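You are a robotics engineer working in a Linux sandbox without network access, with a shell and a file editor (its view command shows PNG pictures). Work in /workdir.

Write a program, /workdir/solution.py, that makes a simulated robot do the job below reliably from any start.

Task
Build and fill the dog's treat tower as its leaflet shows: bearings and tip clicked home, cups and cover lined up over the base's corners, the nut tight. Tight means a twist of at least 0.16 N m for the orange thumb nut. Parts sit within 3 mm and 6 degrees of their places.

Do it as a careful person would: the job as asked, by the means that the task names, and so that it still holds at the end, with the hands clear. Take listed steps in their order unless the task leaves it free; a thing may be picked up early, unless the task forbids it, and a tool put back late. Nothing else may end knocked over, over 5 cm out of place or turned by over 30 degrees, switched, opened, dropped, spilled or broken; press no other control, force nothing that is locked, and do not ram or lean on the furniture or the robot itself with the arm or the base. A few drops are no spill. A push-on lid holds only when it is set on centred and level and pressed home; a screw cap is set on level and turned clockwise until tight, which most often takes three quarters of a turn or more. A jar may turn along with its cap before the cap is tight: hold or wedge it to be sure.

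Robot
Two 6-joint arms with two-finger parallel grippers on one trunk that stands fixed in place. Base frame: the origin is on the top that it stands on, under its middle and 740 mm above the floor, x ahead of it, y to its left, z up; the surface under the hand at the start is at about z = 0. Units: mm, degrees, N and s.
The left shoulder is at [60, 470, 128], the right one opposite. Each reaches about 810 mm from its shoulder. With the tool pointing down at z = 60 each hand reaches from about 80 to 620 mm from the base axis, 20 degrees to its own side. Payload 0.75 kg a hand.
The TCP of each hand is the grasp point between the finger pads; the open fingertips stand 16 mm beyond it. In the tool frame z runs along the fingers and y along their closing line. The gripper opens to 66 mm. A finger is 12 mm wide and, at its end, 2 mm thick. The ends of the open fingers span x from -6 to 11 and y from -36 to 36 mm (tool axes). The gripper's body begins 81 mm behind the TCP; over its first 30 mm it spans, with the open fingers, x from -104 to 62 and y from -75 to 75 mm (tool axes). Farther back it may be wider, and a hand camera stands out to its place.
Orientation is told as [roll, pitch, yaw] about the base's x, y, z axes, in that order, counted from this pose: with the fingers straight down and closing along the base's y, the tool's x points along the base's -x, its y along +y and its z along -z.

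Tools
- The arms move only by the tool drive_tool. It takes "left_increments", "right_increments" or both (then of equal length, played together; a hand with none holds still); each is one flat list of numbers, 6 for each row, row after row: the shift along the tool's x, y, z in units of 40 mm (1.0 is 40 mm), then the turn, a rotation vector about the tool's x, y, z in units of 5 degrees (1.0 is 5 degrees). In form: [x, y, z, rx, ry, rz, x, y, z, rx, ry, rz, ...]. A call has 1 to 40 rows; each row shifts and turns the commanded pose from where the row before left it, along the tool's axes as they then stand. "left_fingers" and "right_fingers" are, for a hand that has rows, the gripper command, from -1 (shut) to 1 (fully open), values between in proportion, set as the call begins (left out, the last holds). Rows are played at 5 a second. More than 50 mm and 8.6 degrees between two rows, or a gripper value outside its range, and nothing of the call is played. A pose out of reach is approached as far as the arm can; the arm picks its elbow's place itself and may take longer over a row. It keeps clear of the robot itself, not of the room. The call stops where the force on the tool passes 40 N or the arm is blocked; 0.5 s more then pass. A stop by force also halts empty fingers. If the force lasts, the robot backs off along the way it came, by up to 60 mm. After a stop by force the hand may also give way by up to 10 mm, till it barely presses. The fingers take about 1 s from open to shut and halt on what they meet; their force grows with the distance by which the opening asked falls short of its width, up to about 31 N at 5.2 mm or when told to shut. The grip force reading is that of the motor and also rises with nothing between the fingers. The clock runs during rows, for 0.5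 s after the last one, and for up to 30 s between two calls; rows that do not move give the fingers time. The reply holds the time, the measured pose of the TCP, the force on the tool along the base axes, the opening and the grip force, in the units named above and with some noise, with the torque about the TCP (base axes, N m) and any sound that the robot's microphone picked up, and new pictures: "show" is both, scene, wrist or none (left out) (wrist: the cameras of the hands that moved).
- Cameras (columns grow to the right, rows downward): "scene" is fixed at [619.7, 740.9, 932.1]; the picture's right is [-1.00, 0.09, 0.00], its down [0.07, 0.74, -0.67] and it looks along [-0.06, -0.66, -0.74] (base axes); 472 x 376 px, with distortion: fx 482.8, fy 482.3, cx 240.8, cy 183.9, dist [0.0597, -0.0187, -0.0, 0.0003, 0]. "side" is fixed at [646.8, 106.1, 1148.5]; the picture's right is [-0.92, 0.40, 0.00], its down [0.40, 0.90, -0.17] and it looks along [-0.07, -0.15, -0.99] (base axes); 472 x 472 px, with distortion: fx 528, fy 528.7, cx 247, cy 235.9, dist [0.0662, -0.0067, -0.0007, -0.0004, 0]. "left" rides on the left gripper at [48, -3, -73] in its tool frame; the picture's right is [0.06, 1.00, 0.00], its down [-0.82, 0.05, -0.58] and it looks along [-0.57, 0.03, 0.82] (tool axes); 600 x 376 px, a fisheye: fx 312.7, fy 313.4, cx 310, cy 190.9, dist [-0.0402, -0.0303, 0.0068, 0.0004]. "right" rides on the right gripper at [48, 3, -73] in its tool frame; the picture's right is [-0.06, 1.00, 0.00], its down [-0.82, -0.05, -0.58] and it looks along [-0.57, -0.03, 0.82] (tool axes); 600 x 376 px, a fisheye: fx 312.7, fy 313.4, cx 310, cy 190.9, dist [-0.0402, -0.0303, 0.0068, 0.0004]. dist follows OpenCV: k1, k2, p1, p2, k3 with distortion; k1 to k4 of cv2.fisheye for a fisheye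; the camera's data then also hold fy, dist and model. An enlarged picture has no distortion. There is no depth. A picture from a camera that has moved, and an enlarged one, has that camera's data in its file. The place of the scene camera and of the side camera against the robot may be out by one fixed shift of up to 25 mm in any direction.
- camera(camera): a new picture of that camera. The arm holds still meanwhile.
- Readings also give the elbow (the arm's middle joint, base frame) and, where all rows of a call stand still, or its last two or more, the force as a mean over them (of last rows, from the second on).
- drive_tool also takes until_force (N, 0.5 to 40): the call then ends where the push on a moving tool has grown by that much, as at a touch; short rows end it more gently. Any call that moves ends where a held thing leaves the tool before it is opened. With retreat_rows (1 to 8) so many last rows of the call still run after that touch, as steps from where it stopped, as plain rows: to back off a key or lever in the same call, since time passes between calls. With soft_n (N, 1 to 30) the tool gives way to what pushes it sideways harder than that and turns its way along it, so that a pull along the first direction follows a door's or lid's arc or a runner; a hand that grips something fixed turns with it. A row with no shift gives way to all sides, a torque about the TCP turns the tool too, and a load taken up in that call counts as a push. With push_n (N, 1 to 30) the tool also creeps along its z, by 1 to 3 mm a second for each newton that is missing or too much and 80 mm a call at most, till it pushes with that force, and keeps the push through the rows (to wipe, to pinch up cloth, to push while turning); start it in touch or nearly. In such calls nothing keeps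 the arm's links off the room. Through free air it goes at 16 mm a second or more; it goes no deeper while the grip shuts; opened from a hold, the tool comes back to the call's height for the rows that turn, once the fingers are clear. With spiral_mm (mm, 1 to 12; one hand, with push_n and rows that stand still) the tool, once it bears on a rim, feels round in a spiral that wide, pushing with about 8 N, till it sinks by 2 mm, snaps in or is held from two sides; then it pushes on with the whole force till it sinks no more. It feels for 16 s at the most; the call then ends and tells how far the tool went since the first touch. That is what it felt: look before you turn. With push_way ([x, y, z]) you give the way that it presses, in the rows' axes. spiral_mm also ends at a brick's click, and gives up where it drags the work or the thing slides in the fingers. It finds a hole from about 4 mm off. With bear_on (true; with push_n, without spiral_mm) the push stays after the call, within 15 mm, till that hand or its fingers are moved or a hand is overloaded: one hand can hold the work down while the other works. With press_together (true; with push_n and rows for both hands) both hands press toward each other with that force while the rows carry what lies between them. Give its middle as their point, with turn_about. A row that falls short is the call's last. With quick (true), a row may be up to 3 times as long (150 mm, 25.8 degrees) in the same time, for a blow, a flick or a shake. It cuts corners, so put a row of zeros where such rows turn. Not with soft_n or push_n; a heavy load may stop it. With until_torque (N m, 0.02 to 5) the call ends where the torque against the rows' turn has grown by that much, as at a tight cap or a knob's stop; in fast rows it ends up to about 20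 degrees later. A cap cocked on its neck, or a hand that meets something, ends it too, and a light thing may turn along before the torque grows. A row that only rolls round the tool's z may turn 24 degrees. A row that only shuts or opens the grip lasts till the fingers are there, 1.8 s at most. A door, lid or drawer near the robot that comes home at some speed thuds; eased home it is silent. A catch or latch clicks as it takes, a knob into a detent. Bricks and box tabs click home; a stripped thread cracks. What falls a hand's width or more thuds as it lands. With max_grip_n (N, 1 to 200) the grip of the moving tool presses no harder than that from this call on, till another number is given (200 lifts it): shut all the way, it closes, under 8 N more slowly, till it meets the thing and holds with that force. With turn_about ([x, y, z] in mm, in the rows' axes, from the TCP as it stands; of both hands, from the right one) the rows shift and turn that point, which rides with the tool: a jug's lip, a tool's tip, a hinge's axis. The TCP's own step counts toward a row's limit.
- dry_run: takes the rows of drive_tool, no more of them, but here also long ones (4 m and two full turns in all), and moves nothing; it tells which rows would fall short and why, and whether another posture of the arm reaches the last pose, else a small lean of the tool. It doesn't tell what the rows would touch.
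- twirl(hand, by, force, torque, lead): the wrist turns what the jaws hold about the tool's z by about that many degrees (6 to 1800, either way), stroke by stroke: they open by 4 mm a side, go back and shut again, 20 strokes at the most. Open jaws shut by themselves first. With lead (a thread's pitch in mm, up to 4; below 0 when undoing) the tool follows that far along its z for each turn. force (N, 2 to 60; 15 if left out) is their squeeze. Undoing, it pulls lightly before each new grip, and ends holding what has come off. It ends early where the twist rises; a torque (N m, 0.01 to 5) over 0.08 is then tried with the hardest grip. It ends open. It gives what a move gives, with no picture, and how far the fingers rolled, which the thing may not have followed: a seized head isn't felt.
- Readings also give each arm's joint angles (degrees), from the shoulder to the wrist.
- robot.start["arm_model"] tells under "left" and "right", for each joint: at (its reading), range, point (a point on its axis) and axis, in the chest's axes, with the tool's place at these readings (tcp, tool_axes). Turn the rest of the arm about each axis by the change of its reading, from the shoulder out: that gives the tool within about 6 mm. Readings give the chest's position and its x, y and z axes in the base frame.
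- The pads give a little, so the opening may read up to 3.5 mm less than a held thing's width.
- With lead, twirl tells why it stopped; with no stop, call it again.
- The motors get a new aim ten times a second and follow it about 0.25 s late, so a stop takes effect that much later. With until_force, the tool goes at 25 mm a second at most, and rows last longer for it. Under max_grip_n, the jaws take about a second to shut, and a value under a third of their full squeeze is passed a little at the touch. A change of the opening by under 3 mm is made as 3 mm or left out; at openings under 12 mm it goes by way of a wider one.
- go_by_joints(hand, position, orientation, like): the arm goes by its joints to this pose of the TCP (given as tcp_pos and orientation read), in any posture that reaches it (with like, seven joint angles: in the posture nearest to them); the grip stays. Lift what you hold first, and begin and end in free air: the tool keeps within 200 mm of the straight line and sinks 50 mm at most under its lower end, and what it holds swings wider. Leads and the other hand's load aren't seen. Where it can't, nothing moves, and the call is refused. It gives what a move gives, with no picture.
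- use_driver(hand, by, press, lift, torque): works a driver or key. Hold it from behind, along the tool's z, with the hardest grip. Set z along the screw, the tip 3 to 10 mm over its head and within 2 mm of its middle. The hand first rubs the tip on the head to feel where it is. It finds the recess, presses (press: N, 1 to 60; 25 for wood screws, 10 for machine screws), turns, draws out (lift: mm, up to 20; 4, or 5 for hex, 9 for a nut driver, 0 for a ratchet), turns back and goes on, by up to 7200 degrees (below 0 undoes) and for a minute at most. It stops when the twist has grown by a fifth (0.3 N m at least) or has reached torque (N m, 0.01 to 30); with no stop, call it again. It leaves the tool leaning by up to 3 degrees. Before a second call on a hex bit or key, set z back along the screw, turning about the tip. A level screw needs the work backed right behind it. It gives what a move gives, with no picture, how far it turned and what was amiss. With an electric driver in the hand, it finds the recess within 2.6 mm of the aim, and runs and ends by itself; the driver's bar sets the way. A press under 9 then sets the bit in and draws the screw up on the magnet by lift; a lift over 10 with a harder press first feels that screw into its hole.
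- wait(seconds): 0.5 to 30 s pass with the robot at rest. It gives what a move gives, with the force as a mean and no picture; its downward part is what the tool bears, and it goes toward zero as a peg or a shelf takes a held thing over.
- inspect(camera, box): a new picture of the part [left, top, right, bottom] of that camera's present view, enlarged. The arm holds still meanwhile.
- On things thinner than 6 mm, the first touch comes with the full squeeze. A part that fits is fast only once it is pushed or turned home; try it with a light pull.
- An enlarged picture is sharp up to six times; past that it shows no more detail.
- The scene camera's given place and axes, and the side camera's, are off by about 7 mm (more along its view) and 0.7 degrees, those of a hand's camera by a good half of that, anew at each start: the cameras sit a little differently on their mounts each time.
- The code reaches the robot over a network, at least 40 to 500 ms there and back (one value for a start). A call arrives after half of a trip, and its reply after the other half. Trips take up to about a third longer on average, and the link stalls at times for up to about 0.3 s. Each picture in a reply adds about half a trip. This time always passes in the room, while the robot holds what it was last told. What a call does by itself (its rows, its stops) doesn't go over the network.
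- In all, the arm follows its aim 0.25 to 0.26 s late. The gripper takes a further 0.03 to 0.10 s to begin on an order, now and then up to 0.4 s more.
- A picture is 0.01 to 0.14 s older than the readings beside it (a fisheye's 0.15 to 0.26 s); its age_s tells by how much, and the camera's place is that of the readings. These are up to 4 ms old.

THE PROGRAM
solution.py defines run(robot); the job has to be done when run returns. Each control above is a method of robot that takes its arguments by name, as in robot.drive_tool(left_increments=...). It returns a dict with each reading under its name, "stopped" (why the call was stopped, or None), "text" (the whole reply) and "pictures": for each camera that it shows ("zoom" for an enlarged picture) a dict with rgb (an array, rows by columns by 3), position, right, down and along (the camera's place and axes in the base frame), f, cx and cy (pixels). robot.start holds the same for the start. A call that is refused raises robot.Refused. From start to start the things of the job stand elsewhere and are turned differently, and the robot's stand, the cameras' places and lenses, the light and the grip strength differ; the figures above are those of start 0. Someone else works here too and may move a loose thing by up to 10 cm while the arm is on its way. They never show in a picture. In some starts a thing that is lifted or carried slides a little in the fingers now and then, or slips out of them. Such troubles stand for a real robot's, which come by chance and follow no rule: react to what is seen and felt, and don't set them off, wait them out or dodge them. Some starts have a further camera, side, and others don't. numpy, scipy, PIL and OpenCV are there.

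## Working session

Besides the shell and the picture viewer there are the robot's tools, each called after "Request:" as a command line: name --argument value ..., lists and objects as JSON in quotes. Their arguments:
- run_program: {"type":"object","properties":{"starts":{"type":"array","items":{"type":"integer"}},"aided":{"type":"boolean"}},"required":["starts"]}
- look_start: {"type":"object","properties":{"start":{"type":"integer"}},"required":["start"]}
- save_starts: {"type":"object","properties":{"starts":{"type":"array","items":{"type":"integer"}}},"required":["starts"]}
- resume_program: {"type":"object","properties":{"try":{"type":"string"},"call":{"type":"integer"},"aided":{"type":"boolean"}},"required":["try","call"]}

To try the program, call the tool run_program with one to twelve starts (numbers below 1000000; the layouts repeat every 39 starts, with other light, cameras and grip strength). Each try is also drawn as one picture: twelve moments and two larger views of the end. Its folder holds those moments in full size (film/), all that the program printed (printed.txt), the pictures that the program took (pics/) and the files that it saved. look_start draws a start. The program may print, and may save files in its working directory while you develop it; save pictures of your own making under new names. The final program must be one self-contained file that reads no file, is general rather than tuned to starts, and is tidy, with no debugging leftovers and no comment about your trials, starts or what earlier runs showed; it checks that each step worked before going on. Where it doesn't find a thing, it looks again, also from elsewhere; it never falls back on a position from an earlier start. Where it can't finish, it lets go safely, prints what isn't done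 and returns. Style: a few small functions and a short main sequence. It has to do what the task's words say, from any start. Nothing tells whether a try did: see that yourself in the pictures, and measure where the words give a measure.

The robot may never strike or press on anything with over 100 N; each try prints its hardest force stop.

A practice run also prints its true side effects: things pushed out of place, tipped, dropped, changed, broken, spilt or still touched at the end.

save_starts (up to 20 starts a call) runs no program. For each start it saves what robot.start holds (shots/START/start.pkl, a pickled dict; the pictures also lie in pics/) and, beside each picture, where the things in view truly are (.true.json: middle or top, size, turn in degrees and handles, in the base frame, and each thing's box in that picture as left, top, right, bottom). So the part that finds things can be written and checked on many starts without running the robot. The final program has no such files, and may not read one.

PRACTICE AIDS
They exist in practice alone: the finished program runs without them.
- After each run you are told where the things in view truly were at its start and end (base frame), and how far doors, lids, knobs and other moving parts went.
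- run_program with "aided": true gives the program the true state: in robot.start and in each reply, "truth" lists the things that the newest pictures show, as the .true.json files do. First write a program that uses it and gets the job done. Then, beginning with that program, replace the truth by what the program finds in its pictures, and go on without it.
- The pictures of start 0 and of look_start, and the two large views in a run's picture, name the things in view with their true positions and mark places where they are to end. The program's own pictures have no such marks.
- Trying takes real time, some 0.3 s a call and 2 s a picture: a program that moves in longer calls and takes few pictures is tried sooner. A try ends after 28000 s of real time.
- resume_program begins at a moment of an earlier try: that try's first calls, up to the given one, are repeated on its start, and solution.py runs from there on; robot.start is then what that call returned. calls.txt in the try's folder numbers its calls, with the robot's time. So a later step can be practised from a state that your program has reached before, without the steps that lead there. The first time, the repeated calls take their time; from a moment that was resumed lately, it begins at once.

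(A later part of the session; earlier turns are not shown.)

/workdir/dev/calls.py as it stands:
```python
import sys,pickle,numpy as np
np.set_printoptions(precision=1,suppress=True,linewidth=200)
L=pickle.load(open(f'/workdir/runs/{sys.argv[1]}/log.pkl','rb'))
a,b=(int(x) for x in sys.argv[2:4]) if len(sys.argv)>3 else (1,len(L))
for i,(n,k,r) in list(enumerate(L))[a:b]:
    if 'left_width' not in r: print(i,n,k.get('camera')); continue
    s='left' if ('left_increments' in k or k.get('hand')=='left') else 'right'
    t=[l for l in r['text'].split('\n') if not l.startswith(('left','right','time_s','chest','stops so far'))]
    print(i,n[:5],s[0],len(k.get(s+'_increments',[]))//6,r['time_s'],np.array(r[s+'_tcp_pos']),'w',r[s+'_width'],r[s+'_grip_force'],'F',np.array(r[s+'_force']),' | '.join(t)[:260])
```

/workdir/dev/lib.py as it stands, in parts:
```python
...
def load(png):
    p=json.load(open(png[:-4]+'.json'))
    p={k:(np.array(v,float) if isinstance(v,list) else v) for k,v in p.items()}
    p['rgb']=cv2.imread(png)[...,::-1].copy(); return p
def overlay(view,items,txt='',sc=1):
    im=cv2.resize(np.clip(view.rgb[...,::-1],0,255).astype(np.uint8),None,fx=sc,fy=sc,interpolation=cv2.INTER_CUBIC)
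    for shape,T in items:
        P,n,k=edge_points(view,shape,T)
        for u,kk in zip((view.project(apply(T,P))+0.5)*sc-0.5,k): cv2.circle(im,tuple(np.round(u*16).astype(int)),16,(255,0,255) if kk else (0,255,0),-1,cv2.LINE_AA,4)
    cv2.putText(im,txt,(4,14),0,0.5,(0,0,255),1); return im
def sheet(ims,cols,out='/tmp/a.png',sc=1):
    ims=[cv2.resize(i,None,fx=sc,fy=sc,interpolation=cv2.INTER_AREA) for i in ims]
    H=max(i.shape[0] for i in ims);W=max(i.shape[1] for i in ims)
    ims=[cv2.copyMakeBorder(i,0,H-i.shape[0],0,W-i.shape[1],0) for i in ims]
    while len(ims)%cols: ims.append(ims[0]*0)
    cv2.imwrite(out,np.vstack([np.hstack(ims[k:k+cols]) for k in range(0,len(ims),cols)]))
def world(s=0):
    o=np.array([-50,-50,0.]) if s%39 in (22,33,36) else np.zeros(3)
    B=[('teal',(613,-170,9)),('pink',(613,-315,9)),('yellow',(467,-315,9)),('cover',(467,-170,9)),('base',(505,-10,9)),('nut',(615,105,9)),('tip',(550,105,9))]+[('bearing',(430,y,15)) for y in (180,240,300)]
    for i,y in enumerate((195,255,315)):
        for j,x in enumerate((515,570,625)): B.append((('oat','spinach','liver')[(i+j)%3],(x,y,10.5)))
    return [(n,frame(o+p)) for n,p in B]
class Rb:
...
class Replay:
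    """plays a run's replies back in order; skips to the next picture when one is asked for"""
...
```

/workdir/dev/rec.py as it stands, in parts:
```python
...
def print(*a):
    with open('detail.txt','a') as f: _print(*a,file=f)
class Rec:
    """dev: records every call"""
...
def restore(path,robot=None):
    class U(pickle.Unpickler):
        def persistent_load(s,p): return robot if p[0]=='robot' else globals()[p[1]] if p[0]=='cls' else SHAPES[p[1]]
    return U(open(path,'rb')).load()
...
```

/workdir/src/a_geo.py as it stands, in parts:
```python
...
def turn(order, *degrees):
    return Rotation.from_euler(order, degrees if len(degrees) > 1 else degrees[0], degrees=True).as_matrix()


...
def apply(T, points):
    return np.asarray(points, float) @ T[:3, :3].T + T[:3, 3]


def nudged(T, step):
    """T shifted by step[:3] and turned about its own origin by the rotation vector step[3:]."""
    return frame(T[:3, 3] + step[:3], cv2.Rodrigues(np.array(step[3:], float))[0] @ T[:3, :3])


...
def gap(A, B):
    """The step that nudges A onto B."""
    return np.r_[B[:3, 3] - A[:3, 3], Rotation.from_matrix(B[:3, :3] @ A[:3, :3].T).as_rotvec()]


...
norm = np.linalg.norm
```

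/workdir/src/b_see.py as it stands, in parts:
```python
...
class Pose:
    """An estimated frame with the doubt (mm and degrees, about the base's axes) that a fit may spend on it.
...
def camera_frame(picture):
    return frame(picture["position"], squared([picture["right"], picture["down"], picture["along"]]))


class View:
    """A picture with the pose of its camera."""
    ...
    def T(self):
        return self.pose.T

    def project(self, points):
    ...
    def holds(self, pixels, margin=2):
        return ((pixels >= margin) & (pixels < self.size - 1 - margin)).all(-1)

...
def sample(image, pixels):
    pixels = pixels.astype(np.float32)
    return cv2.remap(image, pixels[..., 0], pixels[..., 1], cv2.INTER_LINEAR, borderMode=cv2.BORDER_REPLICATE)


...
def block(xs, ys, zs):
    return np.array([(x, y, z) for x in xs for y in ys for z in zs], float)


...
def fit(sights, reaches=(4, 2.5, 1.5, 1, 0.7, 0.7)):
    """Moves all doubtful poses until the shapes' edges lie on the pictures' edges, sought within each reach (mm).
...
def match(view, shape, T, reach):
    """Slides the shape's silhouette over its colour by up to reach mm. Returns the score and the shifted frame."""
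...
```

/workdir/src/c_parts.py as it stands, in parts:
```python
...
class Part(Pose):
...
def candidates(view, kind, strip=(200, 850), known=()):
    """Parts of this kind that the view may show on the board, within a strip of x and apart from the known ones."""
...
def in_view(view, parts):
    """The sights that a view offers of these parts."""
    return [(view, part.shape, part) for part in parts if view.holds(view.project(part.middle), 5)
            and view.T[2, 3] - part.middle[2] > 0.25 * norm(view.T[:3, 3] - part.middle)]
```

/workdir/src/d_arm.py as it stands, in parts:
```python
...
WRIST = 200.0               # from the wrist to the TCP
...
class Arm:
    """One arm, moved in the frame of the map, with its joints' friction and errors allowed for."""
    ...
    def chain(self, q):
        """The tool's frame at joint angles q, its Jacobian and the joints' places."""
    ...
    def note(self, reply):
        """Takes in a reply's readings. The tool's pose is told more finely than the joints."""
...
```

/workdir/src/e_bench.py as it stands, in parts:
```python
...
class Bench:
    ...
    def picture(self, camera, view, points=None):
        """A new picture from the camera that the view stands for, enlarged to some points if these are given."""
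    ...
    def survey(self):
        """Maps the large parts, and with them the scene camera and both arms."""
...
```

View /workdir/runs/036_start8/d073_sight.jpg

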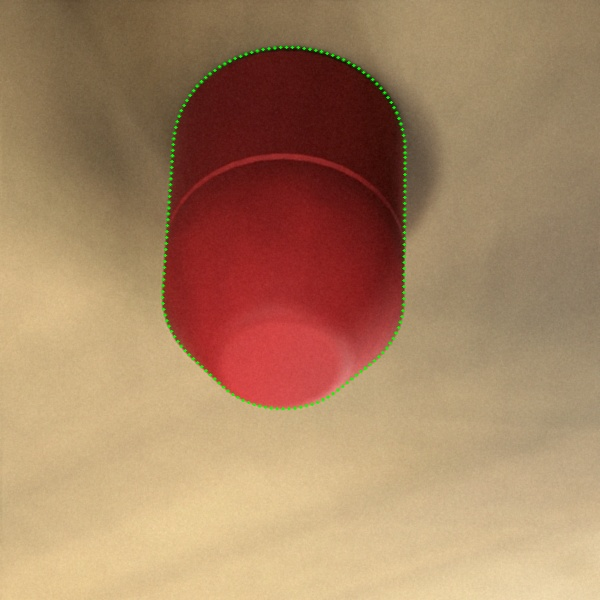

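```bash
cd /workdir && cat > /tmp/w.py <<'E'
import pickle,sys,glob
for d in sorted(glob.glob('runs/036_start*')):
    L=pickle.load(open(d+'/log.pkl','rb')); out=[]
    for i,(n,k,r) in enumerate(L):
        for a in ('left','right'):
            if k.get(a+'_fingers')==-1: out.append('%s%.1f/%.0f'%(a[0],r[a+'_width'],r[a+'_grip_force']))
    o=[]
    for x in out:
        if not o or x[:3]!=o[-1][:3]: o.append(x)
    print(d[5:],' '.join(o[:4]),'...',' '.join(o[-4:]))
E
python3 /tmp/w.py; python3 dev/calls.py 036_start8 796 806 | cut -c1-230
```

```text
036_start10 r40.6/33 l20.8/33 l21.4/5 r40.6/33 ... l20.6/33 l21.4/5 r40.8/33 l20.3/33
036_start2 r40.8/29 l20.8/29 l21.3/5 r40.8/29 ... l28.1/20 l29.1/20 l28.9/20 l14.0/29
036_start22 r40.6/29 l20.1/29 l21.4/4 r40.5/29 ... l28.2/20 l27.6/20 l28.1/20 l14.2/29
036_start24 r40.7/32 l20.8/32 l21.4/5 r40.6/32 ... r40.6/32 l20.7/32 l21.4/5 r40.8/32
036_start3 r40.6/33 l20.6/33 l21.8/4 r40.5/33 ... l28.2/19 l29.0/19 l27.2/19 l13.9/33
036_start30 r40.7/32 l20.3/33 l21.3/5 r40.7/32 ... r40.7/32 l20.3/33 l21.3/5 r40.7/32
036_start4 r40.8/28 l20.8/28 l21.7/4 r40.5/28 ... l21.4/4 r40.7/28 r41.2/28 l20.3/28
036_start5 r40.6/33 l20.5/33 l21.8/3 r40.3/32 ... l27.1/19 l28.1/19 l29.0/19 l13.9/34
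036_start6 r40.8/33 l20.8/34 l21.3/6 r40.8/32 ... l28.9/19 l27.0/19 l28.1/19 l14.0/33
036_start7 r40.6/33 l20.2/34 l21.4/5 r40.6/33 ... l28.5/19 l29.1/19 l28.5/19 l14.4/33
036_start8 r40.8/33 l20.7/33 l21.3/5 r40.5/33 ... l27.6/19 l28.2/19 l29.1/19 l13.8/33
036_start9 r40.8/33 l20.4/33 l21.6/3 r40.8/33 ... l28.3/20 l29.0/19 l28.8/19 l13.9/33
796 drive l 13 1152.2 [556.9 120.6  64.2] w 32.1 0.0 F [0.8 0.6 1.1] 
797 go_by l 0 1152.9 [556.9 121.2  63.2] w 32.1 0.0 F [-1.7  1.1 -1. ] 
798 inspect left
799 drive l 9 1155.5 [557.1 122.2  26.9] w 32.1 0.0 F [ 1.  -0.5  2.2] 
800 drive l 9 1157.9 [556.7 121.6  27. ] w 13.8 32.9 F [-0.1  0.2  0.5] 
801 drive l 4 1159.3 [556.8 121.8  27.1] w 31.8 0.0 F [ 2.4 -1.4 -1.2] 
802 drive l 6 1161.0 [555.2 122.   64.9] w 31.8 0.0 F [ 0.3 -0.2 -3.8] 
803 drive l 14 1164.5 [500.3 148.1 184.3] w 31.8 0.1 F [ 6.4 -3.5  2.4] 
804 camera left
805 drive l 3 1165.8 [500.3 148.1 184.3] w 31.8 0.1 F [ 2.1 -1.   0.4] 
```

```bash
cd /workdir && cat dev/lib.py; cat > /tmp/s.py <<'E'
import sys,glob; sys.path.insert(0,'/workdir/dev')
from lib import *
for d in sorted(glob.glob('runs/036_start*')):
    B=restore(d+'/state_finding_the_parts.pkl')
    o=B.base.T[:3,3]-[505,-10,0]
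    print(d[5:],' '.join('%s(%.0f,%.0f,%.0f)%.2f'%(p.kind[:2],*(p.T[:3,3]-o*[1,1,0]),p.score) for p in sorted(B.loose,key=lambda p:p.kind) if p.kind in ('bearing','nut','tip')))
E
python3 /tmp/s.py
```

```text
import sys,glob,pickle,json,os
for _f in sorted(glob.glob('/workdir/src/[a-y]_*.py')): exec(compile(open(_f).read(),_f,'exec'))
np.set_printoptions(precision=2,suppress=True,linewidth=170)
def load(png):
    p=json.load(open(png[:-4]+'.json'))
    p={k:(np.array(v,float) if isinstance(v,list) else v) for k,v in p.items()}
    p['rgb']=cv2.imread(png)[...,::-1].copy(); return p
def overlay(view,items,txt='',sc=1):
    im=cv2.resize(np.clip(view.rgb[...,::-1],0,255).astype(np.uint8),None,fx=sc,fy=sc,interpolation=cv2.INTER_CUBIC)
    for shape,T in items:
        P,n,k=edge_points(view,shape,T)
        for u,kk in zip((view.project(apply(T,P))+0.5)*sc-0.5,k): cv2.circle(im,tuple(np.round(u*16).astype(int)),16,(255,0,255) if kk else (0,255,0),-1,cv2.LINE_AA,4)
    cv2.putText(im,txt,(4,14),0,0.5,(0,0,255),1); return im
def sheet(ims,cols,out='/tmp/a.png',sc=1):
    ims=[cv2.resize(i,None,fx=sc,fy=sc,interpolation=cv2.INTER_AREA) for i in ims]
    H=max(i.shape[0] for i in ims);W=max(i.shape[1] for i in ims)
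    ims=[cv2.copyMakeBorder(i,0,H-i.shape[0],0,W-i.shape[1],0) for i in ims]
    while len(ims)%cols: ims.append(ims[0]*0)
    cv2.imwrite(out,np.vstack([np.hstack(ims[k:k+cols]) for k in range(0,len(ims),cols)]))
def world(s=0):
    o=np.array([-50,-50,0.]) if s%39 in (22,33,36) else np.zeros(3)
    B=[('teal',(613,-170,9)),('pink',(613,-315,9)),('yellow',(467,-315,9)),('cover',(467,-170,9)),('base',(505,-10,9)),('nut',(615,105,9)),('tip',(550,105,9))]+[('bearing',(430,y,15)) for y in (180,240,300)]
    for i,y in enumerate((195,255,315)):
        for j,x in enumerate((515,570,625)): B.append((('oat','spinach','liver')[(i+j)%3],(x,y,10.5)))
    return [(n,frame(o+p)) for n,p in B]
class Rb:
    def __init__(self,s): self.start=pickle.load(open(f'/workdir/shots/{s}/start.pkl','rb'))
class Replay:
    """plays a run's replies back in order; skips to the next picture when one is asked for"""
    Refused=RuntimeError
    def __init__(s,run,i=0):
        s.run=run; s.log=pickle.load(open(f'/workdir/runs/{run}/log.pkl','rb')); s.start=s.last=s.log[0][2]; s.i=i
        calls=[j for j,l in enumerate(s.log) if l[0] in ('camera','inspect')]
        s.files=dict(zip(calls,sorted(glob.glob(f'/workdir/runs/{run}/pics/*.png'),key=lambda f:int(f.split('/')[-1].split('_')[0]))[-len(calls):]))
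    def drive_tool(s,**k):
        if s.i+1<len(s.log) and s.log[s.i+1][0] not in ('camera','inspect'): s.i+=1; s.last=s.log[s.i][2]
        return s.last
    go_by_joints=wait=drive_tool
    def camera(s,**k):
        s.i+=1
        while s.log[s.i][0] not in ('camera','inspect'): s.last=s.log[s.i][2]; s.i+=1
        name='zoom' if s.log[s.i][0]=='inspect' else s.log[s.i][1]['camera']
        return {'text':'','pictures':{name:load(s.files[s.i])}}
    inspect=camera
def replay(run,state,first=0):
    """the bench at a checkpoint of a run, with the run's replies played back"""
    R=Replay(run); B=begin(R,f'{run}/state_{state}' if '/' not in state else state); R.i=B.calls-first; return B
exec(open('/workdir/dev/rec.py').read())
os.makedirs('/tmp/w',exist_ok=True); os.chdir('/tmp/w'); print=_print
def aims_of(run,name,s=4):
    """replays the commanded pose of one arm: yields (i,call,kwargs,reply,aim,q)"""
    A=Arm(Rb(s),name); T=None
    for i,(n,k,r) in enumerate(pickle.load(open(f'/workdir/runs/{run}/log.pkl','rb'))):
        if n=='go_by_joints' and k['hand']==name: T=frame(k['position'],turn('xyz',*k['orientation'])@FINGERS_DOWN)
        elif n=='drive_tool' and name+'_increments' in k and T is not None:
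            for row in np.reshape(k[name+'_increments'],(-1,6)): T=T@frame(row[:3]*40,cv2.Rodrigues(np.radians(row[3:]*5))[0])
        else: continue
        A.note(r); yield i,n,k,r,A.solve(T,A.q,lambda q:A.chain(q)[0]),A.q,A
        if r['stopped']: T=None
```

```bash
cd /workdir && sed -i "s#glob.glob('runs/036#glob.glob('/workdir/runs/036#; s#d\[5:\]#d[14:]#" /tmp/s.py && python3 /tmp/s.py
```

```text
036_start10 be(428,300,13)0.52 be(429,179,15)0.52 be(428,239,15)0.50 nu(614,107,8)0.67 ti(549,105,8)0.86
036_start2 be(429,179,15)0.52 be(429,239,16)0.49 be(430,300,14)0.49 nu(617,105,8)0.68 ti(550,104,6)0.87
036_start22 be(428,179,15)0.60 be(427,239,15)0.58 be(427,299,15)0.55 nu(615,105,8)0.71 ti(549,104,8)0.80
036_start24 be(428,179,16)0.68 be(428,240,16)0.65 be(428,300,15)0.59 nu(615,106,9)0.55 ti(549,106,8)0.87
036_start3 be(426,300,15)0.68 be(428,179,16)0.68 be(427,239,16)0.67 nu(614,106,8)0.65 ti(548,106,8)0.81
036_start30 be(431,300,14)0.55 be(430,181,13)0.48 be(697,77,16)0.43 nu(615,103,9)0.53 ti(551,105,5)0.87
036_start4 be(431,300,13)0.57 be(431,180,13)0.56 be(430,240,15)0.55 nu(617,104,8)0.67 ti(550,104,6)0.83
036_start5 be(428,180,13)0.59 be(428,300,12)0.57 be(694,344,14)0.40 nu(616,104,11)0.59 ti(550,105,6)0.80
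036_start6 be(429,179,16)0.61 be(429,300,13)0.60 be(430,240,15)0.56 nu(615,105,9)0.68 ti(550,104,6)0.81
036_start7 be(427,300,15)0.51 be(428,179,15)0.49 be(428,239,15)0.48 nu(616,105,10)0.66 ti(549,104,7)0.81
036_start8 be(435,301,13)0.58 be(434,240,14)0.54 be(433,181,12)0.51 nu(617,104,8)0.65 ti(552,103,5)0.82
036_start9 be(428,179,15)0.55 be(428,240,15)0.55 be(427,300,15)0.53 nu(613,106,8)0.66 ti(549,104,6)0.83
```

```bash
cd /workdir && cat > /tmp/s2.py <<'E'
import sys,glob; sys.path.insert(0,'/workdir/dev')
from lib import *
def survey_views(run):
    R=Replay(run); B=Bench(Rec(R)); V=[]
    pic=B.picture
    def p(*a,**k): V.append(pic(*a,**k)); return V[-1]
    B.picture=p; B.survey(); return B,V[-6:]
if __name__=='__main__':
  for run in sys.argv[1:]:
    B,V=survey_views(run); ims=[]
    for v in V:
        C=candidates(v,'bearing',B.strip,B.tower)
        print(run,' '.join('(%.0f,%.0f,%.0f)%.2f'%(*p.T[:3,3],p.score) for p in C))
        ims.append(overlay(v,[(p.shape,p.T) for p in C]))
    sheet(ims,3,'/tmp/%s.png'%run,0.7)
E
python3 /tmp/s2.py 036_start30 036_start5
```

```text
036_start30 (532,115,16)0.52 (412,251,15)0.36 (412,191,15)0.34 (412,191,16)0.33
036_start30 (532,115,16)0.48 (413,311,15)0.33 (412,251,15)0.34 (412,191,15)0.29 (412,191,15)0.29 (413,311,15)0.37
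036_start30 (677,87,16)0.43 (530,115,15)0.52 (556,-280,17)0.27 (538,-274,12)0.23 (593,-229,16)0.19 (586,-261,16)0.14
036_start30 (530,116,15)0.59 (625,-321,13)0.08
036_start30 (532,112,15)0.56 (554,-312,15)0.12 (549,-283,12)0.09 (582,-274,15)0.09 (695,403,16)0.29 (694,318,17)0.11
036_start30 (530,115,16)0.56
036_start5 (551,71,14)0.33 (529,92,14)0.29 (408,283,15)0.10 (412,162,16)0.17 (410,223,15)0.14 (408,283,15)0.11
036_start5 (551,71,14)0.36 (530,92,14)0.25 (410,223,15)0.15 (410,282,16)0.15 (411,161,16)0.15 (411,161,16)0.15
036_start5 (531,91,15)0.30 (685,104,15)0.29 (686,90,14)0.26 (683,284,15)0.22 (605,-254,14)0.19 (628,-347,15)0.15
036_start5 (533,90,15)0.70 (608,-258,15)0.22 (599,-291,14)0.23 (600,-293,13)0.21 (630,-334,13)0.06 (611,-360,15)0.12
036_start5 (534,91,15)0.58 (678,409,14)0.17 (679,327,14)0.41 (679,282,14)0.38 (536,-288,14)0.10 (535,-289,14)0.09
036_start5 (534,92,15)0.44
```

View /tmp/036_start30.png

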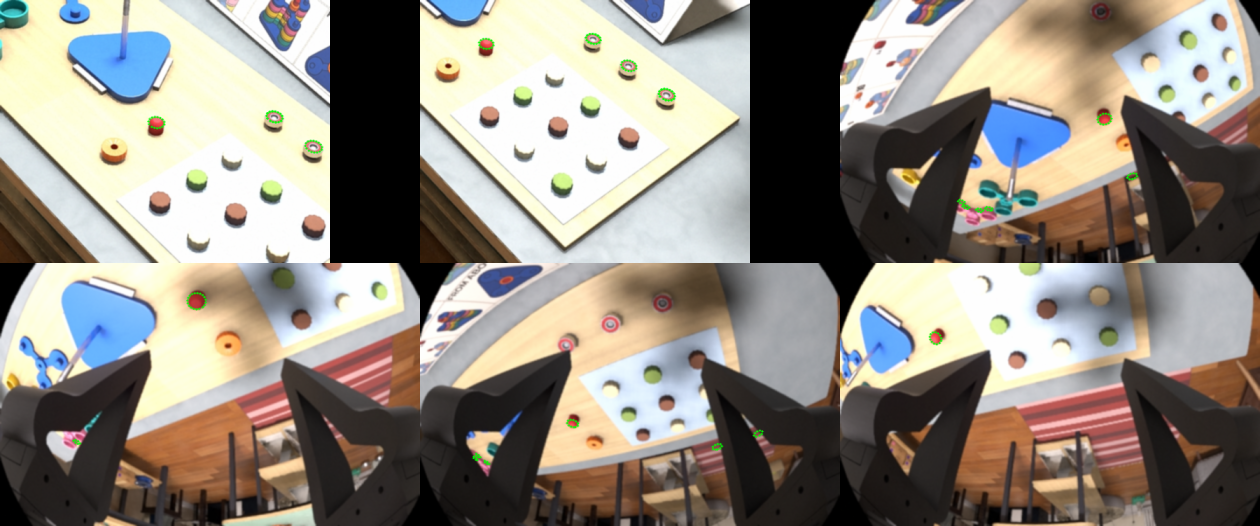

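```bash
cd /workdir && python3 - <<'E'
import pickle
L=pickle.load(open('runs/036_start4/log.pkl','rb'))
print(L[13][2]['stopped'])
for i in (9,11,13,14,15,16,17,18): 
    n,k,r=L[i]; print(i,n,len(k.get('left_increments',[]))//6,r.get('time_s'),r.get('left_tcp_pos'),r.get('left_orientation'),r.get('left_joint angles'),r.get('left_force'))
for s in (2,3,5):
    L=pickle.load(open(f'runs/036_start{s}/log.pkl','rb'))
    for i in (11,13,15): n,k,r=L[i]; print(s,i,n,r.get('left_tcp_pos'),r.get('left_joint angles'))
print(L[0][2]['arm_model']['left']['range'])
E
awk '/^# yellow_tier/{f=1} f{print; n++} n>14{exit}' runs/036_start4/detail.txt | cut -c1-170; grep -h -B2 -A2 "^found" runs/036_start5/detail.txt | cut -c1-170
```

```text
stopped in row 15 (left hand): the arm was blocked (forearm on something outside); the commanded pose is now the measured one
9 inspect 0 None None None None None
11 drive_tool 19 14.6 [421.7, 53.5, 172.5] [0.0, -22.1, -48.7] [49.1, 24.2, 0.0, 69.6, -0.1, 64.2, 0.4] [0.2, -0.8, 1.8]
13 drive_tool 16 18.7 [395.7, -1.6, 121.5] [-0.7, -37.9, -7.7] [64.6, 32.1, 0.0, 71.7, -36.5, 58.4, 71.3] [0.0, 0.1, 0.0]
14 go_by_joints 0 19.6 [395.3, -1.7, 121.2] [-0.5, -37.7, -8.1] [64.6, 32.1, 0.0, 71.7, -36.3, 58.4, 70.9] [0.1, 0.1, 0.1]
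15 go_by_joints 0 20.5 [395.2, -1.7, 121.2] [-0.6, -37.7, -8.1] [64.6, 32.1, 0.0, 71.7, -36.3, 58.4, 70.9] [0.5, -2.3, 0.2]
16 camera 0 None None None None None
17 drive_tool 22 26.2 [504.2, 99.3, 116.1] [1.5, -38.5, -92.8] [29.0, 34.0, 0.0, 69.6, 38.3, 61.7, -77.7] [0.0, -0.4, 1.6]
18 camera 0 None None None None None
2 11 drive_tool [425.9, 63.8, 173.1] [48.0, 23.2, 0.0, 71.0, 0.0, 64.0, 0.1]
2 13 drive_tool [394.7, 2.8, 106.8] [63.8, 32.5, 0.0, 72.7, -33.8, 57.8, 75.8]
2 15 drive_tool [511.6, 102.1, 121.5] [27.8, 33.7, 0.0, 70.4, 41.5, 60.4, -74.0]
3 11 drive_tool [425.6, 45.9, 173.3] [49.4, 25.9, 0.0, 66.6, -0.3, 65.3, 0.4]
3 13 drive_tool [397.2, -7.4, 114.9] [64.6, 32.6, 0.0, 72.3, -37.2, 56.0, 71.0]
3 15 drive_tool [512.5, 87.7, 112.2] [29.9, 36.9, 0.0, 65.0, 36.8, 62.4, -76.0]
5 11 drive_tool [422.2, 48.3, 172.4] [49.4, 25.1, 0.0, 68.1, 0.0, 64.8, 0.3]
5 13 drive_tool [410.4, 17.6, 107.2] [61.9, 34.5, 0.0, 68.4, -32.4, 63.6, 72.9]
5 15 drive_tool [512.6, 105.1, 116.8] [27.1, 38.6, 0.0, 61.7, 39.3, 70.2, -70.3]
[[-175.0, 175.0], [-104.0, 70.0], [0.0, 0.0], [2.0, 178.0], [-175.0, 175.0], [-105.0, 126.0], [-175.0, 175.0]]
# yellow_tier call 267
d026 sight bearing 1.00 [1.16 0.01 1.68 0.   0.   0.  ]
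d027 align bearing [1.  0.4] [-0.24 -0.28 -0.81  0.49  0.17 -0.  ] at [ -0.28  -0.8  121.73] cams [-0.6 -0.2 -0.6] [-0.1 -0.1 -0.6]
peck off [-0.34 -0.35 -0.92] w 20.9 F [-0.5  0.9  1.3] stops so far: 1
d028 align bearing [1.   0.43] [ 0.03  0.44 -0.26 -0.44  0.27  0.  ] at [ -0.3    0.16 103.62] cams [ 0.4  0.  -1.1] [ 0.2 -0.3 -0.7]
push10 off [ 1.35 -0.35  3.  ] w 13.9 F [ 3.1 -2.6 10.1] stops so far: 1
push15 off [ 1.17 -0.09  2.91] w 13.9 F [ 7.6 -6.6 13.6] stops so far: 1
push20 off [0.26 0.53 2.48] w 13.8 F [ 1.6 -3.  18. ] stops so far: 1
push25 off [0.23 0.72 1.2 ] w 13.8 F [ 5.2 -5.3 21.6] heard: snap stops so far: 1
call 305 heard: pop
guess bearing [  0.3   -0.16 -53.62   0.68  -0.48  48.61]
d029 align bearing [0.84 0.83] [ 0.13 -0.18 -1.24 -2.61 -1.21  0.  ] at [ 0.13 -0.18 48.76] cams [ 0.  -1.1 -0.7] [-0.2  0.5 -1. ]
# yellow_bearing call 313
d030 sight spinach 0.66 [ 0.06 -1.23  2.68  0.    0.    0.  ]
d031 align spinach [0.28 0.44] [ 0.64  0.32  0.1   0.7   0.85 -0.  ] at [ 22.99 -41.96  58.38] cams [0.1 0.7 0. ] [-0.4  0.4 -1.3]
# finding_the_parts call 47
d001 sight teal 0.03 [  3.29 -12.89   0.19   0.     0.    -8.68]
found {'at': array([ 607.56, -135.07,    9.  ]), 'score': 0.5604125663712226}
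d003 sight teal 0.62 [-0.78  0.24  1.01  0.    0.   -0.19]
d004 align teal [0.69 0.46] [ 1.19  0.24 -1.43  0.18 -0.14  0.28] at [ -1.06  -0.12 122.52] cams [-1.5 -0.6 -0.5] [ 0.9 -0.2 -1.8]
--
# pink_tier call 440
d047 sight bearing 0.15 [9.26 9.79 0.01 0.   0.   0.  ]
found {'at': array([414.59, 221.69,  13.47]), 'score': 0.517475962638855}
d049 sight bearing 1.00 [-1.21 -0.33  2.21  0.    0.    0.  ]
d050 align bearing [1.   0.39] [ 0.11 -0.28 -0.04  0.59  0.93 -0.  ] at [ -1.14  -1.7  121.42] cams [ 0.3 -0.5 -0.5] [ 0.4 -0.3 -1. ]
```

```bash
cd /workdir && ls runs/036_start4/film; python3 -c "
import json;d=json.load(open('shots/4/pics/000_scene.true.json'));print([ (t if 'leaf' in str(t) else '') for t in (d if isinstance(d,list) else d.get('things',d))][:30])" | cut -c1-600
```

```text
00_0s.png
01_21s.png
02_63s.png
03_94s.png
04_139s.png
05_178s.png
06_249s.png
07_312s.png
08_432s.png
09_535s.png
10_700s.png
11_755s.png
['', '', '', '', '', '', '', '', '', '', '', '', '', '', '', '']
```

View /workdir/runs/036_start3/film.png

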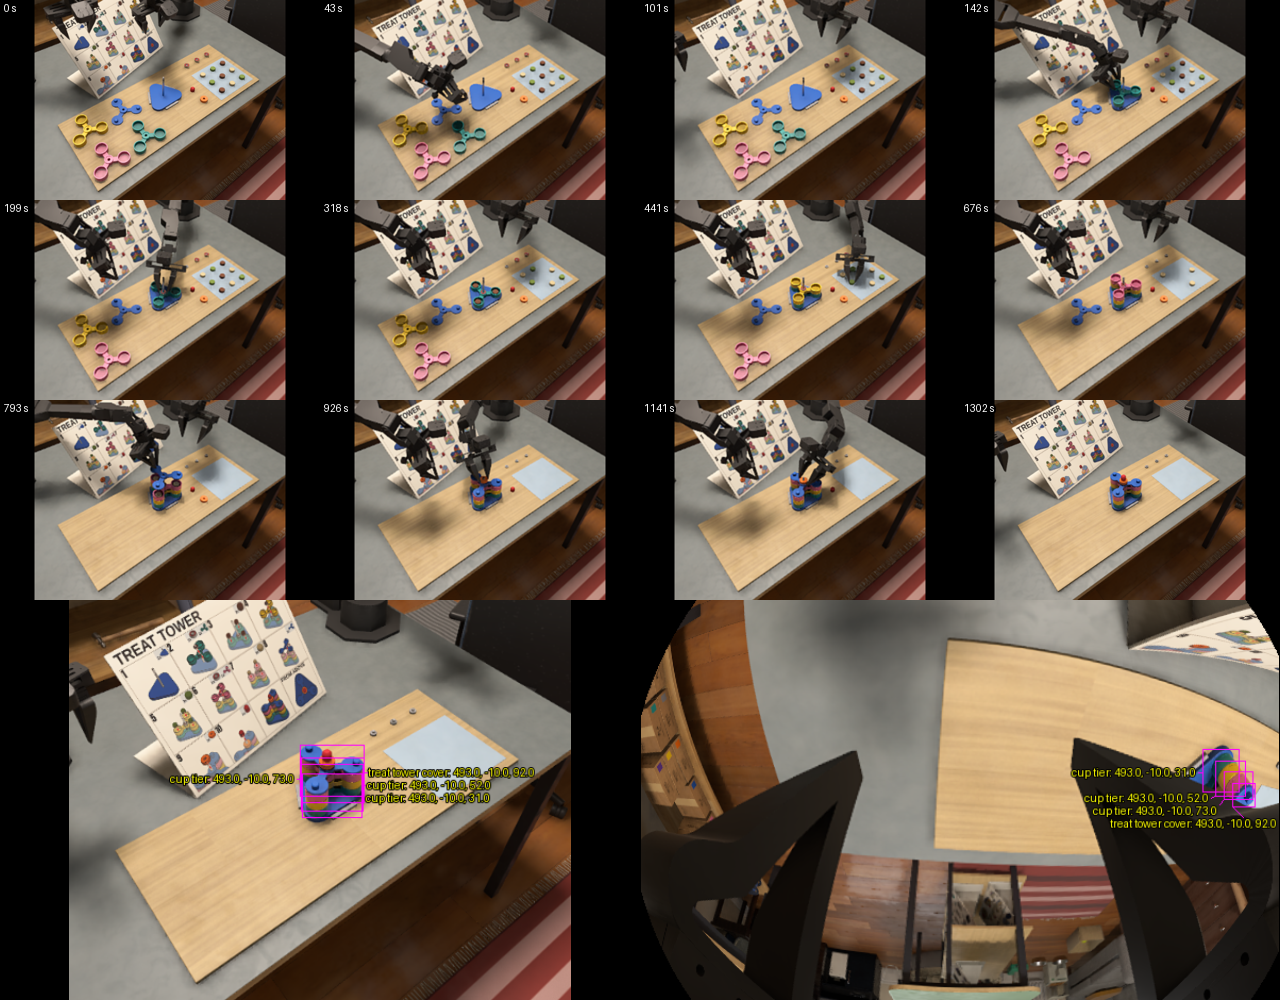

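```bash
cd /workdir && python3 - <<'E'
import cv2,numpy as np
a=cv2.imread('start0/pics/000_scene.png');b=cv2.imread('start0/pics/000_side.png')
import glob;print(glob.glob('shots/0/pics/*.png'))
a=cv2.imread('shots/0/pics/000_scene.png');b=cv2.imread('shots/0/pics/000_side.png')
a=cv2.copyMakeBorder(a,0,96,0,0,0)
cv2.imwrite('/tmp/a.png',cv2.resize(np.hstack([a,b]),None,fx=1.5,fy=1.5,interpolation=cv2.INTER_CUBIC))
E
```

```text
['shots/0/pics/000_scene.png', 'shots/0/pics/000_left.png', 'shots/0/pics/000_right.png', 'shots/0/pics/000_side.png']
```

View /tmp/a.png

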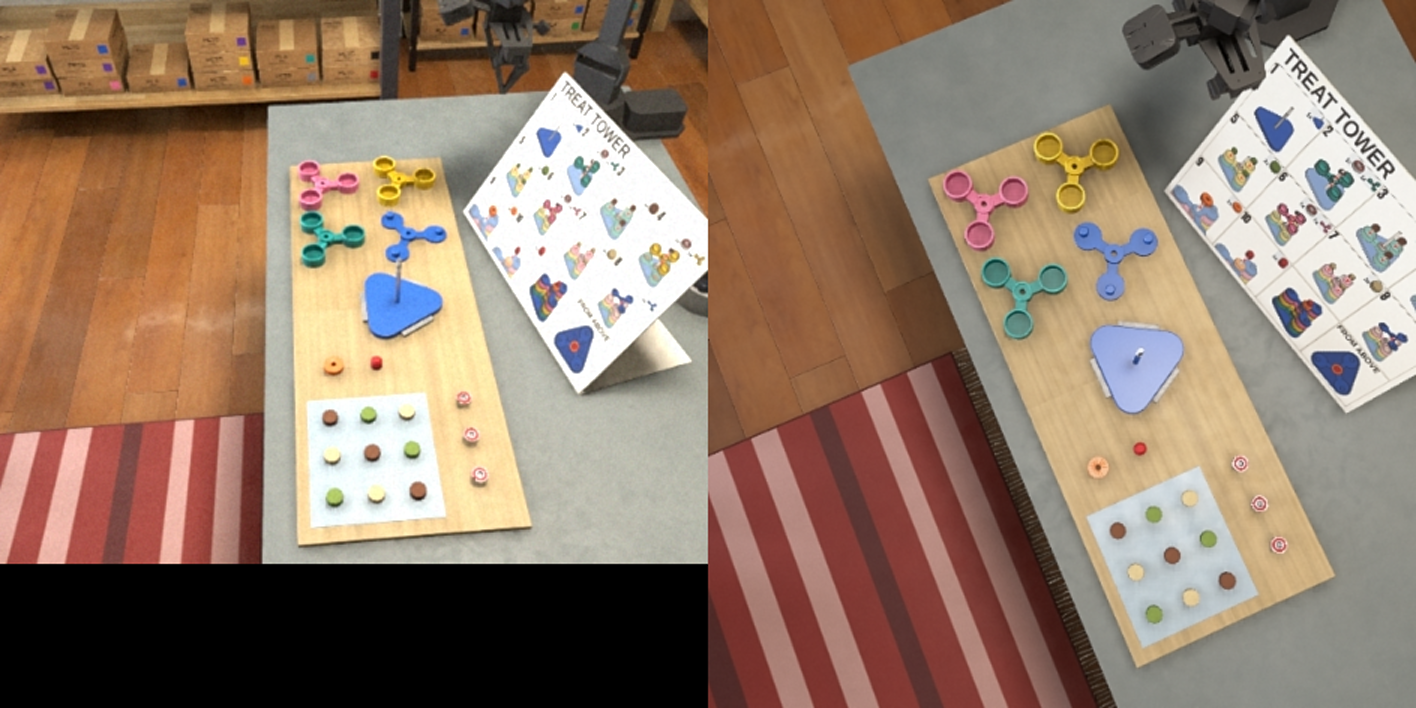

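```bash
cd /workdir && cat > /tmp/l.py <<'E'
import sys; sys.path.insert(0,'/workdir/dev')
from lib import *
def V(s,c): p=Rb(s).start['pictures'][c]; return View(p,Pose(camera_frame(p)))
a,b=V(0,'scene'),V(0,'side')
P=[]
for u,v in (((463,209),(457,190)),((580,393),(637,412)),((566,72),(579,36))):
    r=least_squares(lambda x:np.r_[a.project(x)-np.array(u)/1.5,b.project(x)-np.array(v)/1.5],[300,0,100]); P.append(r.x); print(r.x,r.fun)
P=np.array(P); Q=np.array([P[0],P[1],P[1]+P[2]-P[0],P[2]]); print(Q, norm(P[1]-P[0]),norm(P[2]-P[0]))
ims=[]
S=sorted(int(d) for d in os.listdir('/workdir/shots') if d.isdigit()); print(S)
for s in S[:39]:
    v=V(s,'scene'); im=np.ascontiguousarray(v.picture['rgb'][...,::-1])
    o=np.array([-50,-50,0.]) if s%39 in (22,33,36) else np.zeros(3)
    cv2.polylines(im,[v.project(Q+o).astype(np.int32)],True,(0,0,255),2); cv2.putText(im,str(s),(5,40),0,1.3,(0,255,0),3)
    ims.append(im)
sheet(ims,8,'/tmp/a.png',0.36)
E
python3 /tmp/l.py
```

```text
[ 341.41 -251.22  -10.53] [-2.2   0.44  1.65 -0.7 ]
[237.63 163.06 -21.25] [-3.16  0.8   2.85 -1.18]
[ 193.05 -287.35  250.99] [-3.77  1.05  2.62 -0.96]
[[ 341.41 -251.22  -10.53]
 [ 237.63  163.06  -21.25]
 [  89.27  126.93  240.27]
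 [ 193.05 -287.35  250.99]] 427.21593427636464 302.8364867690485
[0, 1, 2, 3, 4, 5, 6, 7, 8, 9, 10, 11, 12, 13, 14, 15, 16, 17, 18, 19, 20, 21, 22, 23, 24, 25, 26, 27, 28, 29, 30, 31, 32, 33, 34, 35, 36, 37, 38]
```

View /tmp/a.png

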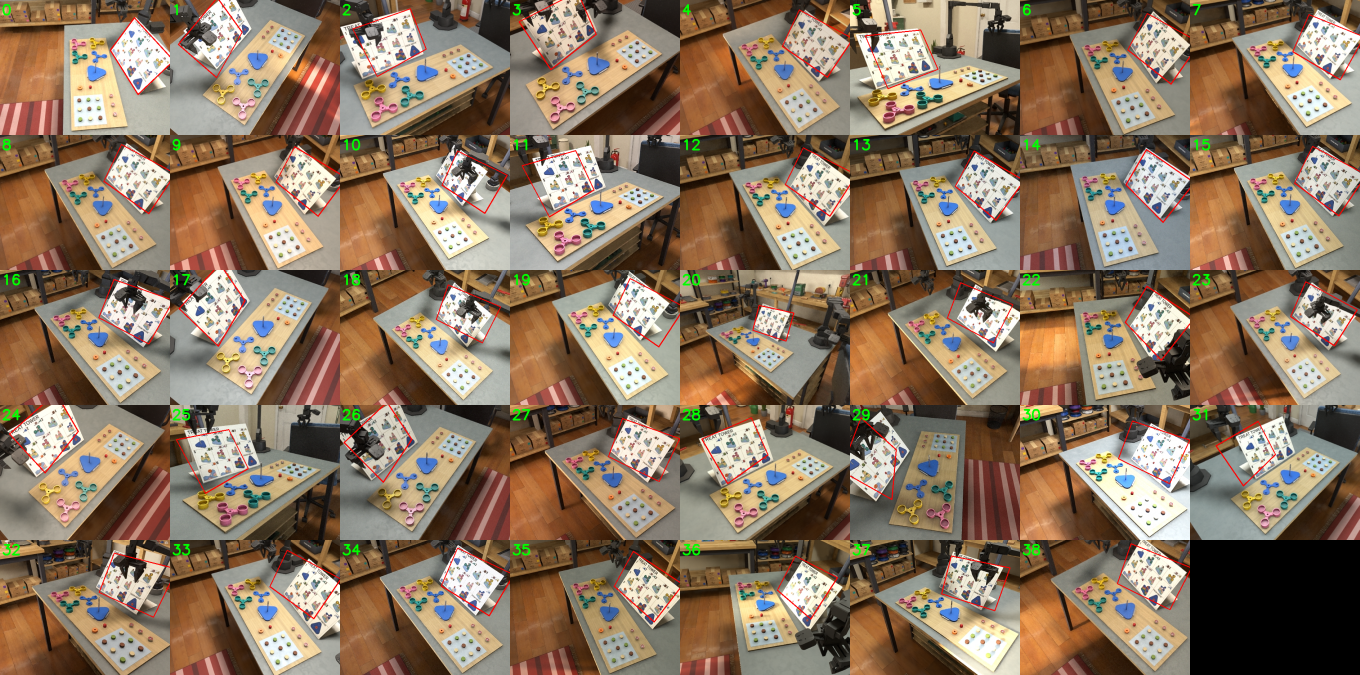

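```bash
cd /workdir && cat > /tmp/l.py <<'E'
import sys; sys.path.insert(0,'/workdir/dev')
from lib import *
from scipy.optimize import minimize
def V(s,c): p=Rb(s).start['pictures'][c]; return View(p,Pose(camera_frame(p)))
def quad(x,y,yaw,W=424,H=300,lean=30):
    l=np.radians(lean); Q=np.array([[0,-W/2,0],[0,W/2,0],[-H*np.sin(l),W/2,H*np.cos(l)],[-H*np.sin(l),-W/2,H*np.cos(l)]])
    return Q@turn('z',yaw).T+[x,y,0]
if __name__=='__main__':
  ims=[];R={}
  for s in range(39):
    v=V(s,'scene'); parts=[Part(k,T) for k,T in world(s)[:5]]
    v.pose.T=nudged(v.pose.T,gap(match(v,parts[4].shape,parts[4].T,40)[1],parts[4].T)); v.pose.doubt=(15,15,15,1,1,1)
    fit(in_view(v,parts),(15,10,8,6,4,3))
    h=cv2.cvtColor(v.rgb/255,cv2.COLOR_RGB2HSV); w=cv2.dilate(h[...,2]*(1-h[...,1]),np.ones((1,1)))
    g=cv2.GaussianBlur(w,(0,0),1)
    def cost(p,d=3):
        Q=quad(*p); t=np.linspace(0.02,0.98,30)[:,None]; c=0
        for i in range(4):
            a,b=Q[i],Q[(i+1)%4]; e=a+t*(b-a); n=Q.mean(0)-(a+b)/2; n/=norm(n)
            u,u2=v.project(e+n*d*2),v.project(e-n*d*2); ok=v.holds(u)&v.holds(u2)
            c-=(np.clip(sample(g,u[None])[0]-sample(g,u2[None])[0],-.1,.3)*ok).sum()
        return c
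    G=[(x,y,a) for x in range(220,380,12) for y in range(-160,160,16) for a in range(-30,31,4)]
    G.sort(key=lambda p:cost(p,4))
    p=min((minimize(cost,q,method='Nelder-Mead',options={'initial_simplex':np.array(q)+np.vstack([np.zeros(3),np.diag([6,8,2])])}) for q in G[:4]),key=lambda r:r.fun).x
    R[s]=p; im=np.ascontiguousarray(v.picture['rgb'][...,::-1])
    cv2.polylines(im,[v.project(quad(*p)).astype(np.int32)],True,(0,0,255),2); cv2.putText(im,str(s),(5,40),0,1.3,(0,255,0),3); ims.append(im)
  pickle.dump(R,open('/workdir/dev/leaflets.pkl','wb')); print(' '.join('%d:(%.0f,%.0f,%.0f)'%(s,*p) for s,p in R.items()))
  sheet(ims,8,'/tmp/a.png',0.3)
E
cp /tmp/l.py dev/leaf.py; time python3 /tmp/l.py
```

```text
0:(300,-36,14) 1:(311,3,3) 2:(333,-125,2) 3:(296,-9,15) 4:(350,-41,0) 5:(295,-73,8) 6:(317,-76,-4) 7:(317,-49,-4) 8:(304,-59,2) 9:(331,-84,-0) 10:(329,-150,-3) 11:(330,0,2) 12:(323,-23,1) 13:(318,-17,6) 14:(294,-56,14) 15:(308,-44,5) 16:(307,-13,0) 17:(313,-54,7) 18:(309,-83,-11) 19:(342,-126,-2) 20:(264,-76,-3) 21:(298,9,-2) 22:(268,4,4) 23:(314,-23,1) 24:(330,-85,-2) 25:(298,-16,-6) 26:(314,-70,-4) 27:(314,-75,-5) 28:(348,-94,0) 29:(301,-67,-10) 30:(312,12,-7) 31:(349,36,-0) 32:(308,-97,-1) 33:(242,32,-2) 34:(343,-93,-1) 35:(314,-2,6) 36:(276,27,6) 37:(296,-105,-4) 38:(304,-92,-12)
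real	1m20.291s
user	1m26.540s
sys	0m0.225s
```

```bash
cd /workdir && cat > dev/clear.py <<'E'
import sys; sys.path.insert(0,'/workdir/dev')
from lib import *
from leaf import quad
def dist(P,Q):
    o,a,b=Q[0],Q[1]-Q[0],Q[3]-Q[0]; d=P-o
    u=np.clip(d@a/(a@a),0,1); v=np.clip(d@b/(b@b),0,1)
    return norm(d-u[:,None]*a-v[:,None]*b,axis=1).min()
def clearance(A,Q):
    T,_,p=A.chain(A.q); wr=apply(T,(0,0,-WRIST))
    return dist(np.linspace(p[2],p[4],12),Q),dist(np.array([wr]),Q),dist(apply(T,block((-60,62),(-75,0,75),(-81,-111))),Q)
if __name__=='__main__':
  for run in sys.argv[1:]:
    L=pickle.load(open(f'/workdir/runs/{run}/log.pkl','rb')); s=int(run.split('start')[1])
    class R: start=L[0][2]
    Q=quad(355-50*(s%39 in (22,33,36)),-50,0,W=620); out=[]
    for name in ('left','right'):
        A=Arm(R,name)
        if name=='left': print(A.points.round(),A.rest[:3,3].round())
        for i,(n,k,r) in enumerate(L):
            if name+'_increments' in k:
                A.note(r); c=clearance(A,Q)
                if c[0]<115 or c[2]<45: out.append('%s%d:%.0f/%.0f/%.0f'%(name[0],i,*c))
    print(run,len(out),' '.join(out[:60]))
E
python3 dev/clear.py 036_start4 036_start3 036_start22
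```

```text
Traceback (most recent call last):
  File "/workdir/dev/clear.py", line 17, in <module>
    A=Arm(R,name)
  File "/workdir/src/d_arm.py", line 39, in __init__
    self.reset()
    ~~~~~~~~~~^^
  File "/workdir/src/d_arm.py", line 123, in reset
    self.note(self.robot.go_by_joints(hand=self.name, position=T[:3, 3].tolist(), orientation=orientation.tolist(),
              ^^^^^^^^^^^^^^^^^^^^^^^
AttributeError: type object 'R' has no attribute 'go_by_joints'
```

```bash
cd /workdir && sed -i 's/^def dist/Arm.reset=lambda s:None\ndef dist/' dev/clear.py && python3 dev/clear.py 036_start4 036_start3 036_start22
```

```text
[[ 60. 470.  80.]
 [ 60. 470. 128.]
 [121. 502. 426.]
 [297. 597. 421.]
 [386. 644. 418.]
 [383. 642. 313.]] [380. 641. 218.]
036_start4 192 l13:52/70/12 l19:100/159/50 l43:112/321/191 l100:141/155/28 l103:133/137/9 l104:133/137/9 l105:138/147/20 l106:82/204/106 l108:82/205/107 l114:82/202/104 l115:80/196/99 l116:80/196/99 l122:78/189/93 l123:75/184/87 l124:71/177/80 l125:68/170/73 l126:65/163/67 l127:64/162/65 l128:63/159/62 l129:63/158/61 l130:66/168/70 l131:66/168/70 l132:63/162/65 l133:64/162/65 l134:63/162/65 l135:63/161/64 l136:64/161/64 l137:66/166/68 l153:51/203/97 l155:51/203/96 l161:48/188/87 l162:47/188/86 l163:55/244/142 l166:55/244/142 l173:82/170/80 l175:82/170/79 l181:80/162/74 l182:80/162/74 l183:110/227/138 l186:110/227/138 l193:66/120/24 l195:66/120/24 l201:60/110/16 l202:60/110/15 l203:104/173/78 l275:82/206/108 l277:82/207/109 l283:82/202/104 l284:80/199/101 l285:80/199/101 l291:77/190/93 l292:73/184/86 l293:70/177/80 l294:69/173/76 l295:67/171/74 l296:68/172/75 l297:71/178/81 l298:71/178/81 l299:69/173/77 l300:69/173/76
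[[ 60. 470.  80.]
 [ 60. 470. 128.]
 [187. 287. 338.]
 [296. 129. 393.]
 [351.  50. 420.]
 [349.  51. 316.]] [348.  53. 221.]
036_start3 370 l11:112/197/74 l13:47/66/7 l17:98/158/51 l99:137/152/27 l102:129/133/7 l103:129/133/7 l104:133/143/17 l105:83/200/105 l107:83/200/105 l113:82/196/102 l114:81/191/97 l115:81/191/96 l121:77/183/89 l122:75/179/85 l123:73/174/80 l124:69/167/72 l125:65/161/66 l126:64/158/63 l127:62/153/59 l128:62/153/59 l129:66/162/67 l130:66/163/67 l131:63/156/61 l132:63/156/61 l133:63/156/61 l134:63/156/61 l135:63/156/61 l136:66/161/66 l152:48/198/96 l154:48/198/96 l160:45/172/79 l161:45/172/79 l162:55/231/138 l165:55/231/138 l172:83/169/81 l174:83/170/81 l180:78/157/72 l181:78/157/71 l182:110/221/134 l185:111/221/134 l192:66/118/23 l194:66/118/23 l200:59/105/13 l201:58/105/12 l202:104/169/76 l266:84/199/104 l268:84/199/104 l274:83/196/102 l275:80/190/96 l276:80/190/96 l282:78/183/88 l283:75/177/83 l284:72/171/77 l285:70/166/71 l286:68/162/68 l287:68/162/68 l288:72/173/77 l289:72/173/77 l290:69/167/72 l291:69/167/72
[[ 60. 470.  80.]
 [ 60. 470. 128.]
 [100. 470. 431.]
 [299. 470. 448.]
 [399. 469. 456.]
 [398. 469. 352.]] [396. 470. 257.]
036_start22 334 l11:112/217/91 l13:57/80/15 l17:111/177/62 l113:146/170/43 l116:139/150/23 l117:139/151/23 l118:143/162/35 l119:90/221/117 l121:90/222/117 l127:91/218/114 l128:89/213/109 l129:89/213/109 l135:88/206/102 l136:86/200/96 l137:84/193/90 l138:82/186/83 l139:80/180/77 l140:80/180/76 l141:79/176/73 l142:79/175/73 l143:81/182/79 l144:81/182/79 l145:79/176/73 l146:79/176/73 l147:79/176/73 l148:79/175/72 l149:79/175/72 l150:80/181/78 l166:70/210/104 l168:70/210/104 l174:70/197/94 l175:70/197/94 l176:75/253/149 l179:75/252/148 l186:100/187/93 l188:101/187/93 l194:98/178/85 l195:99/178/85 l206:82/136/34 l208:82/136/34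 l214:79/125/26 l215:79/125/25 l216:111/189/89 l291:164/173/39 l294:154/154/21 l295:153/154/21 l296:160/164/31 l297:90/221/117 l299:90/221/117 l305:91/220/115 l306:90/215/110 l307:90/215/110 l313:89/208/104 l314:87/202/98 l315:85/195/91 l316:85/192/88 l317:83/188/84 l318:83/188/84 l319:85/195/91 l320:85/195/91
```

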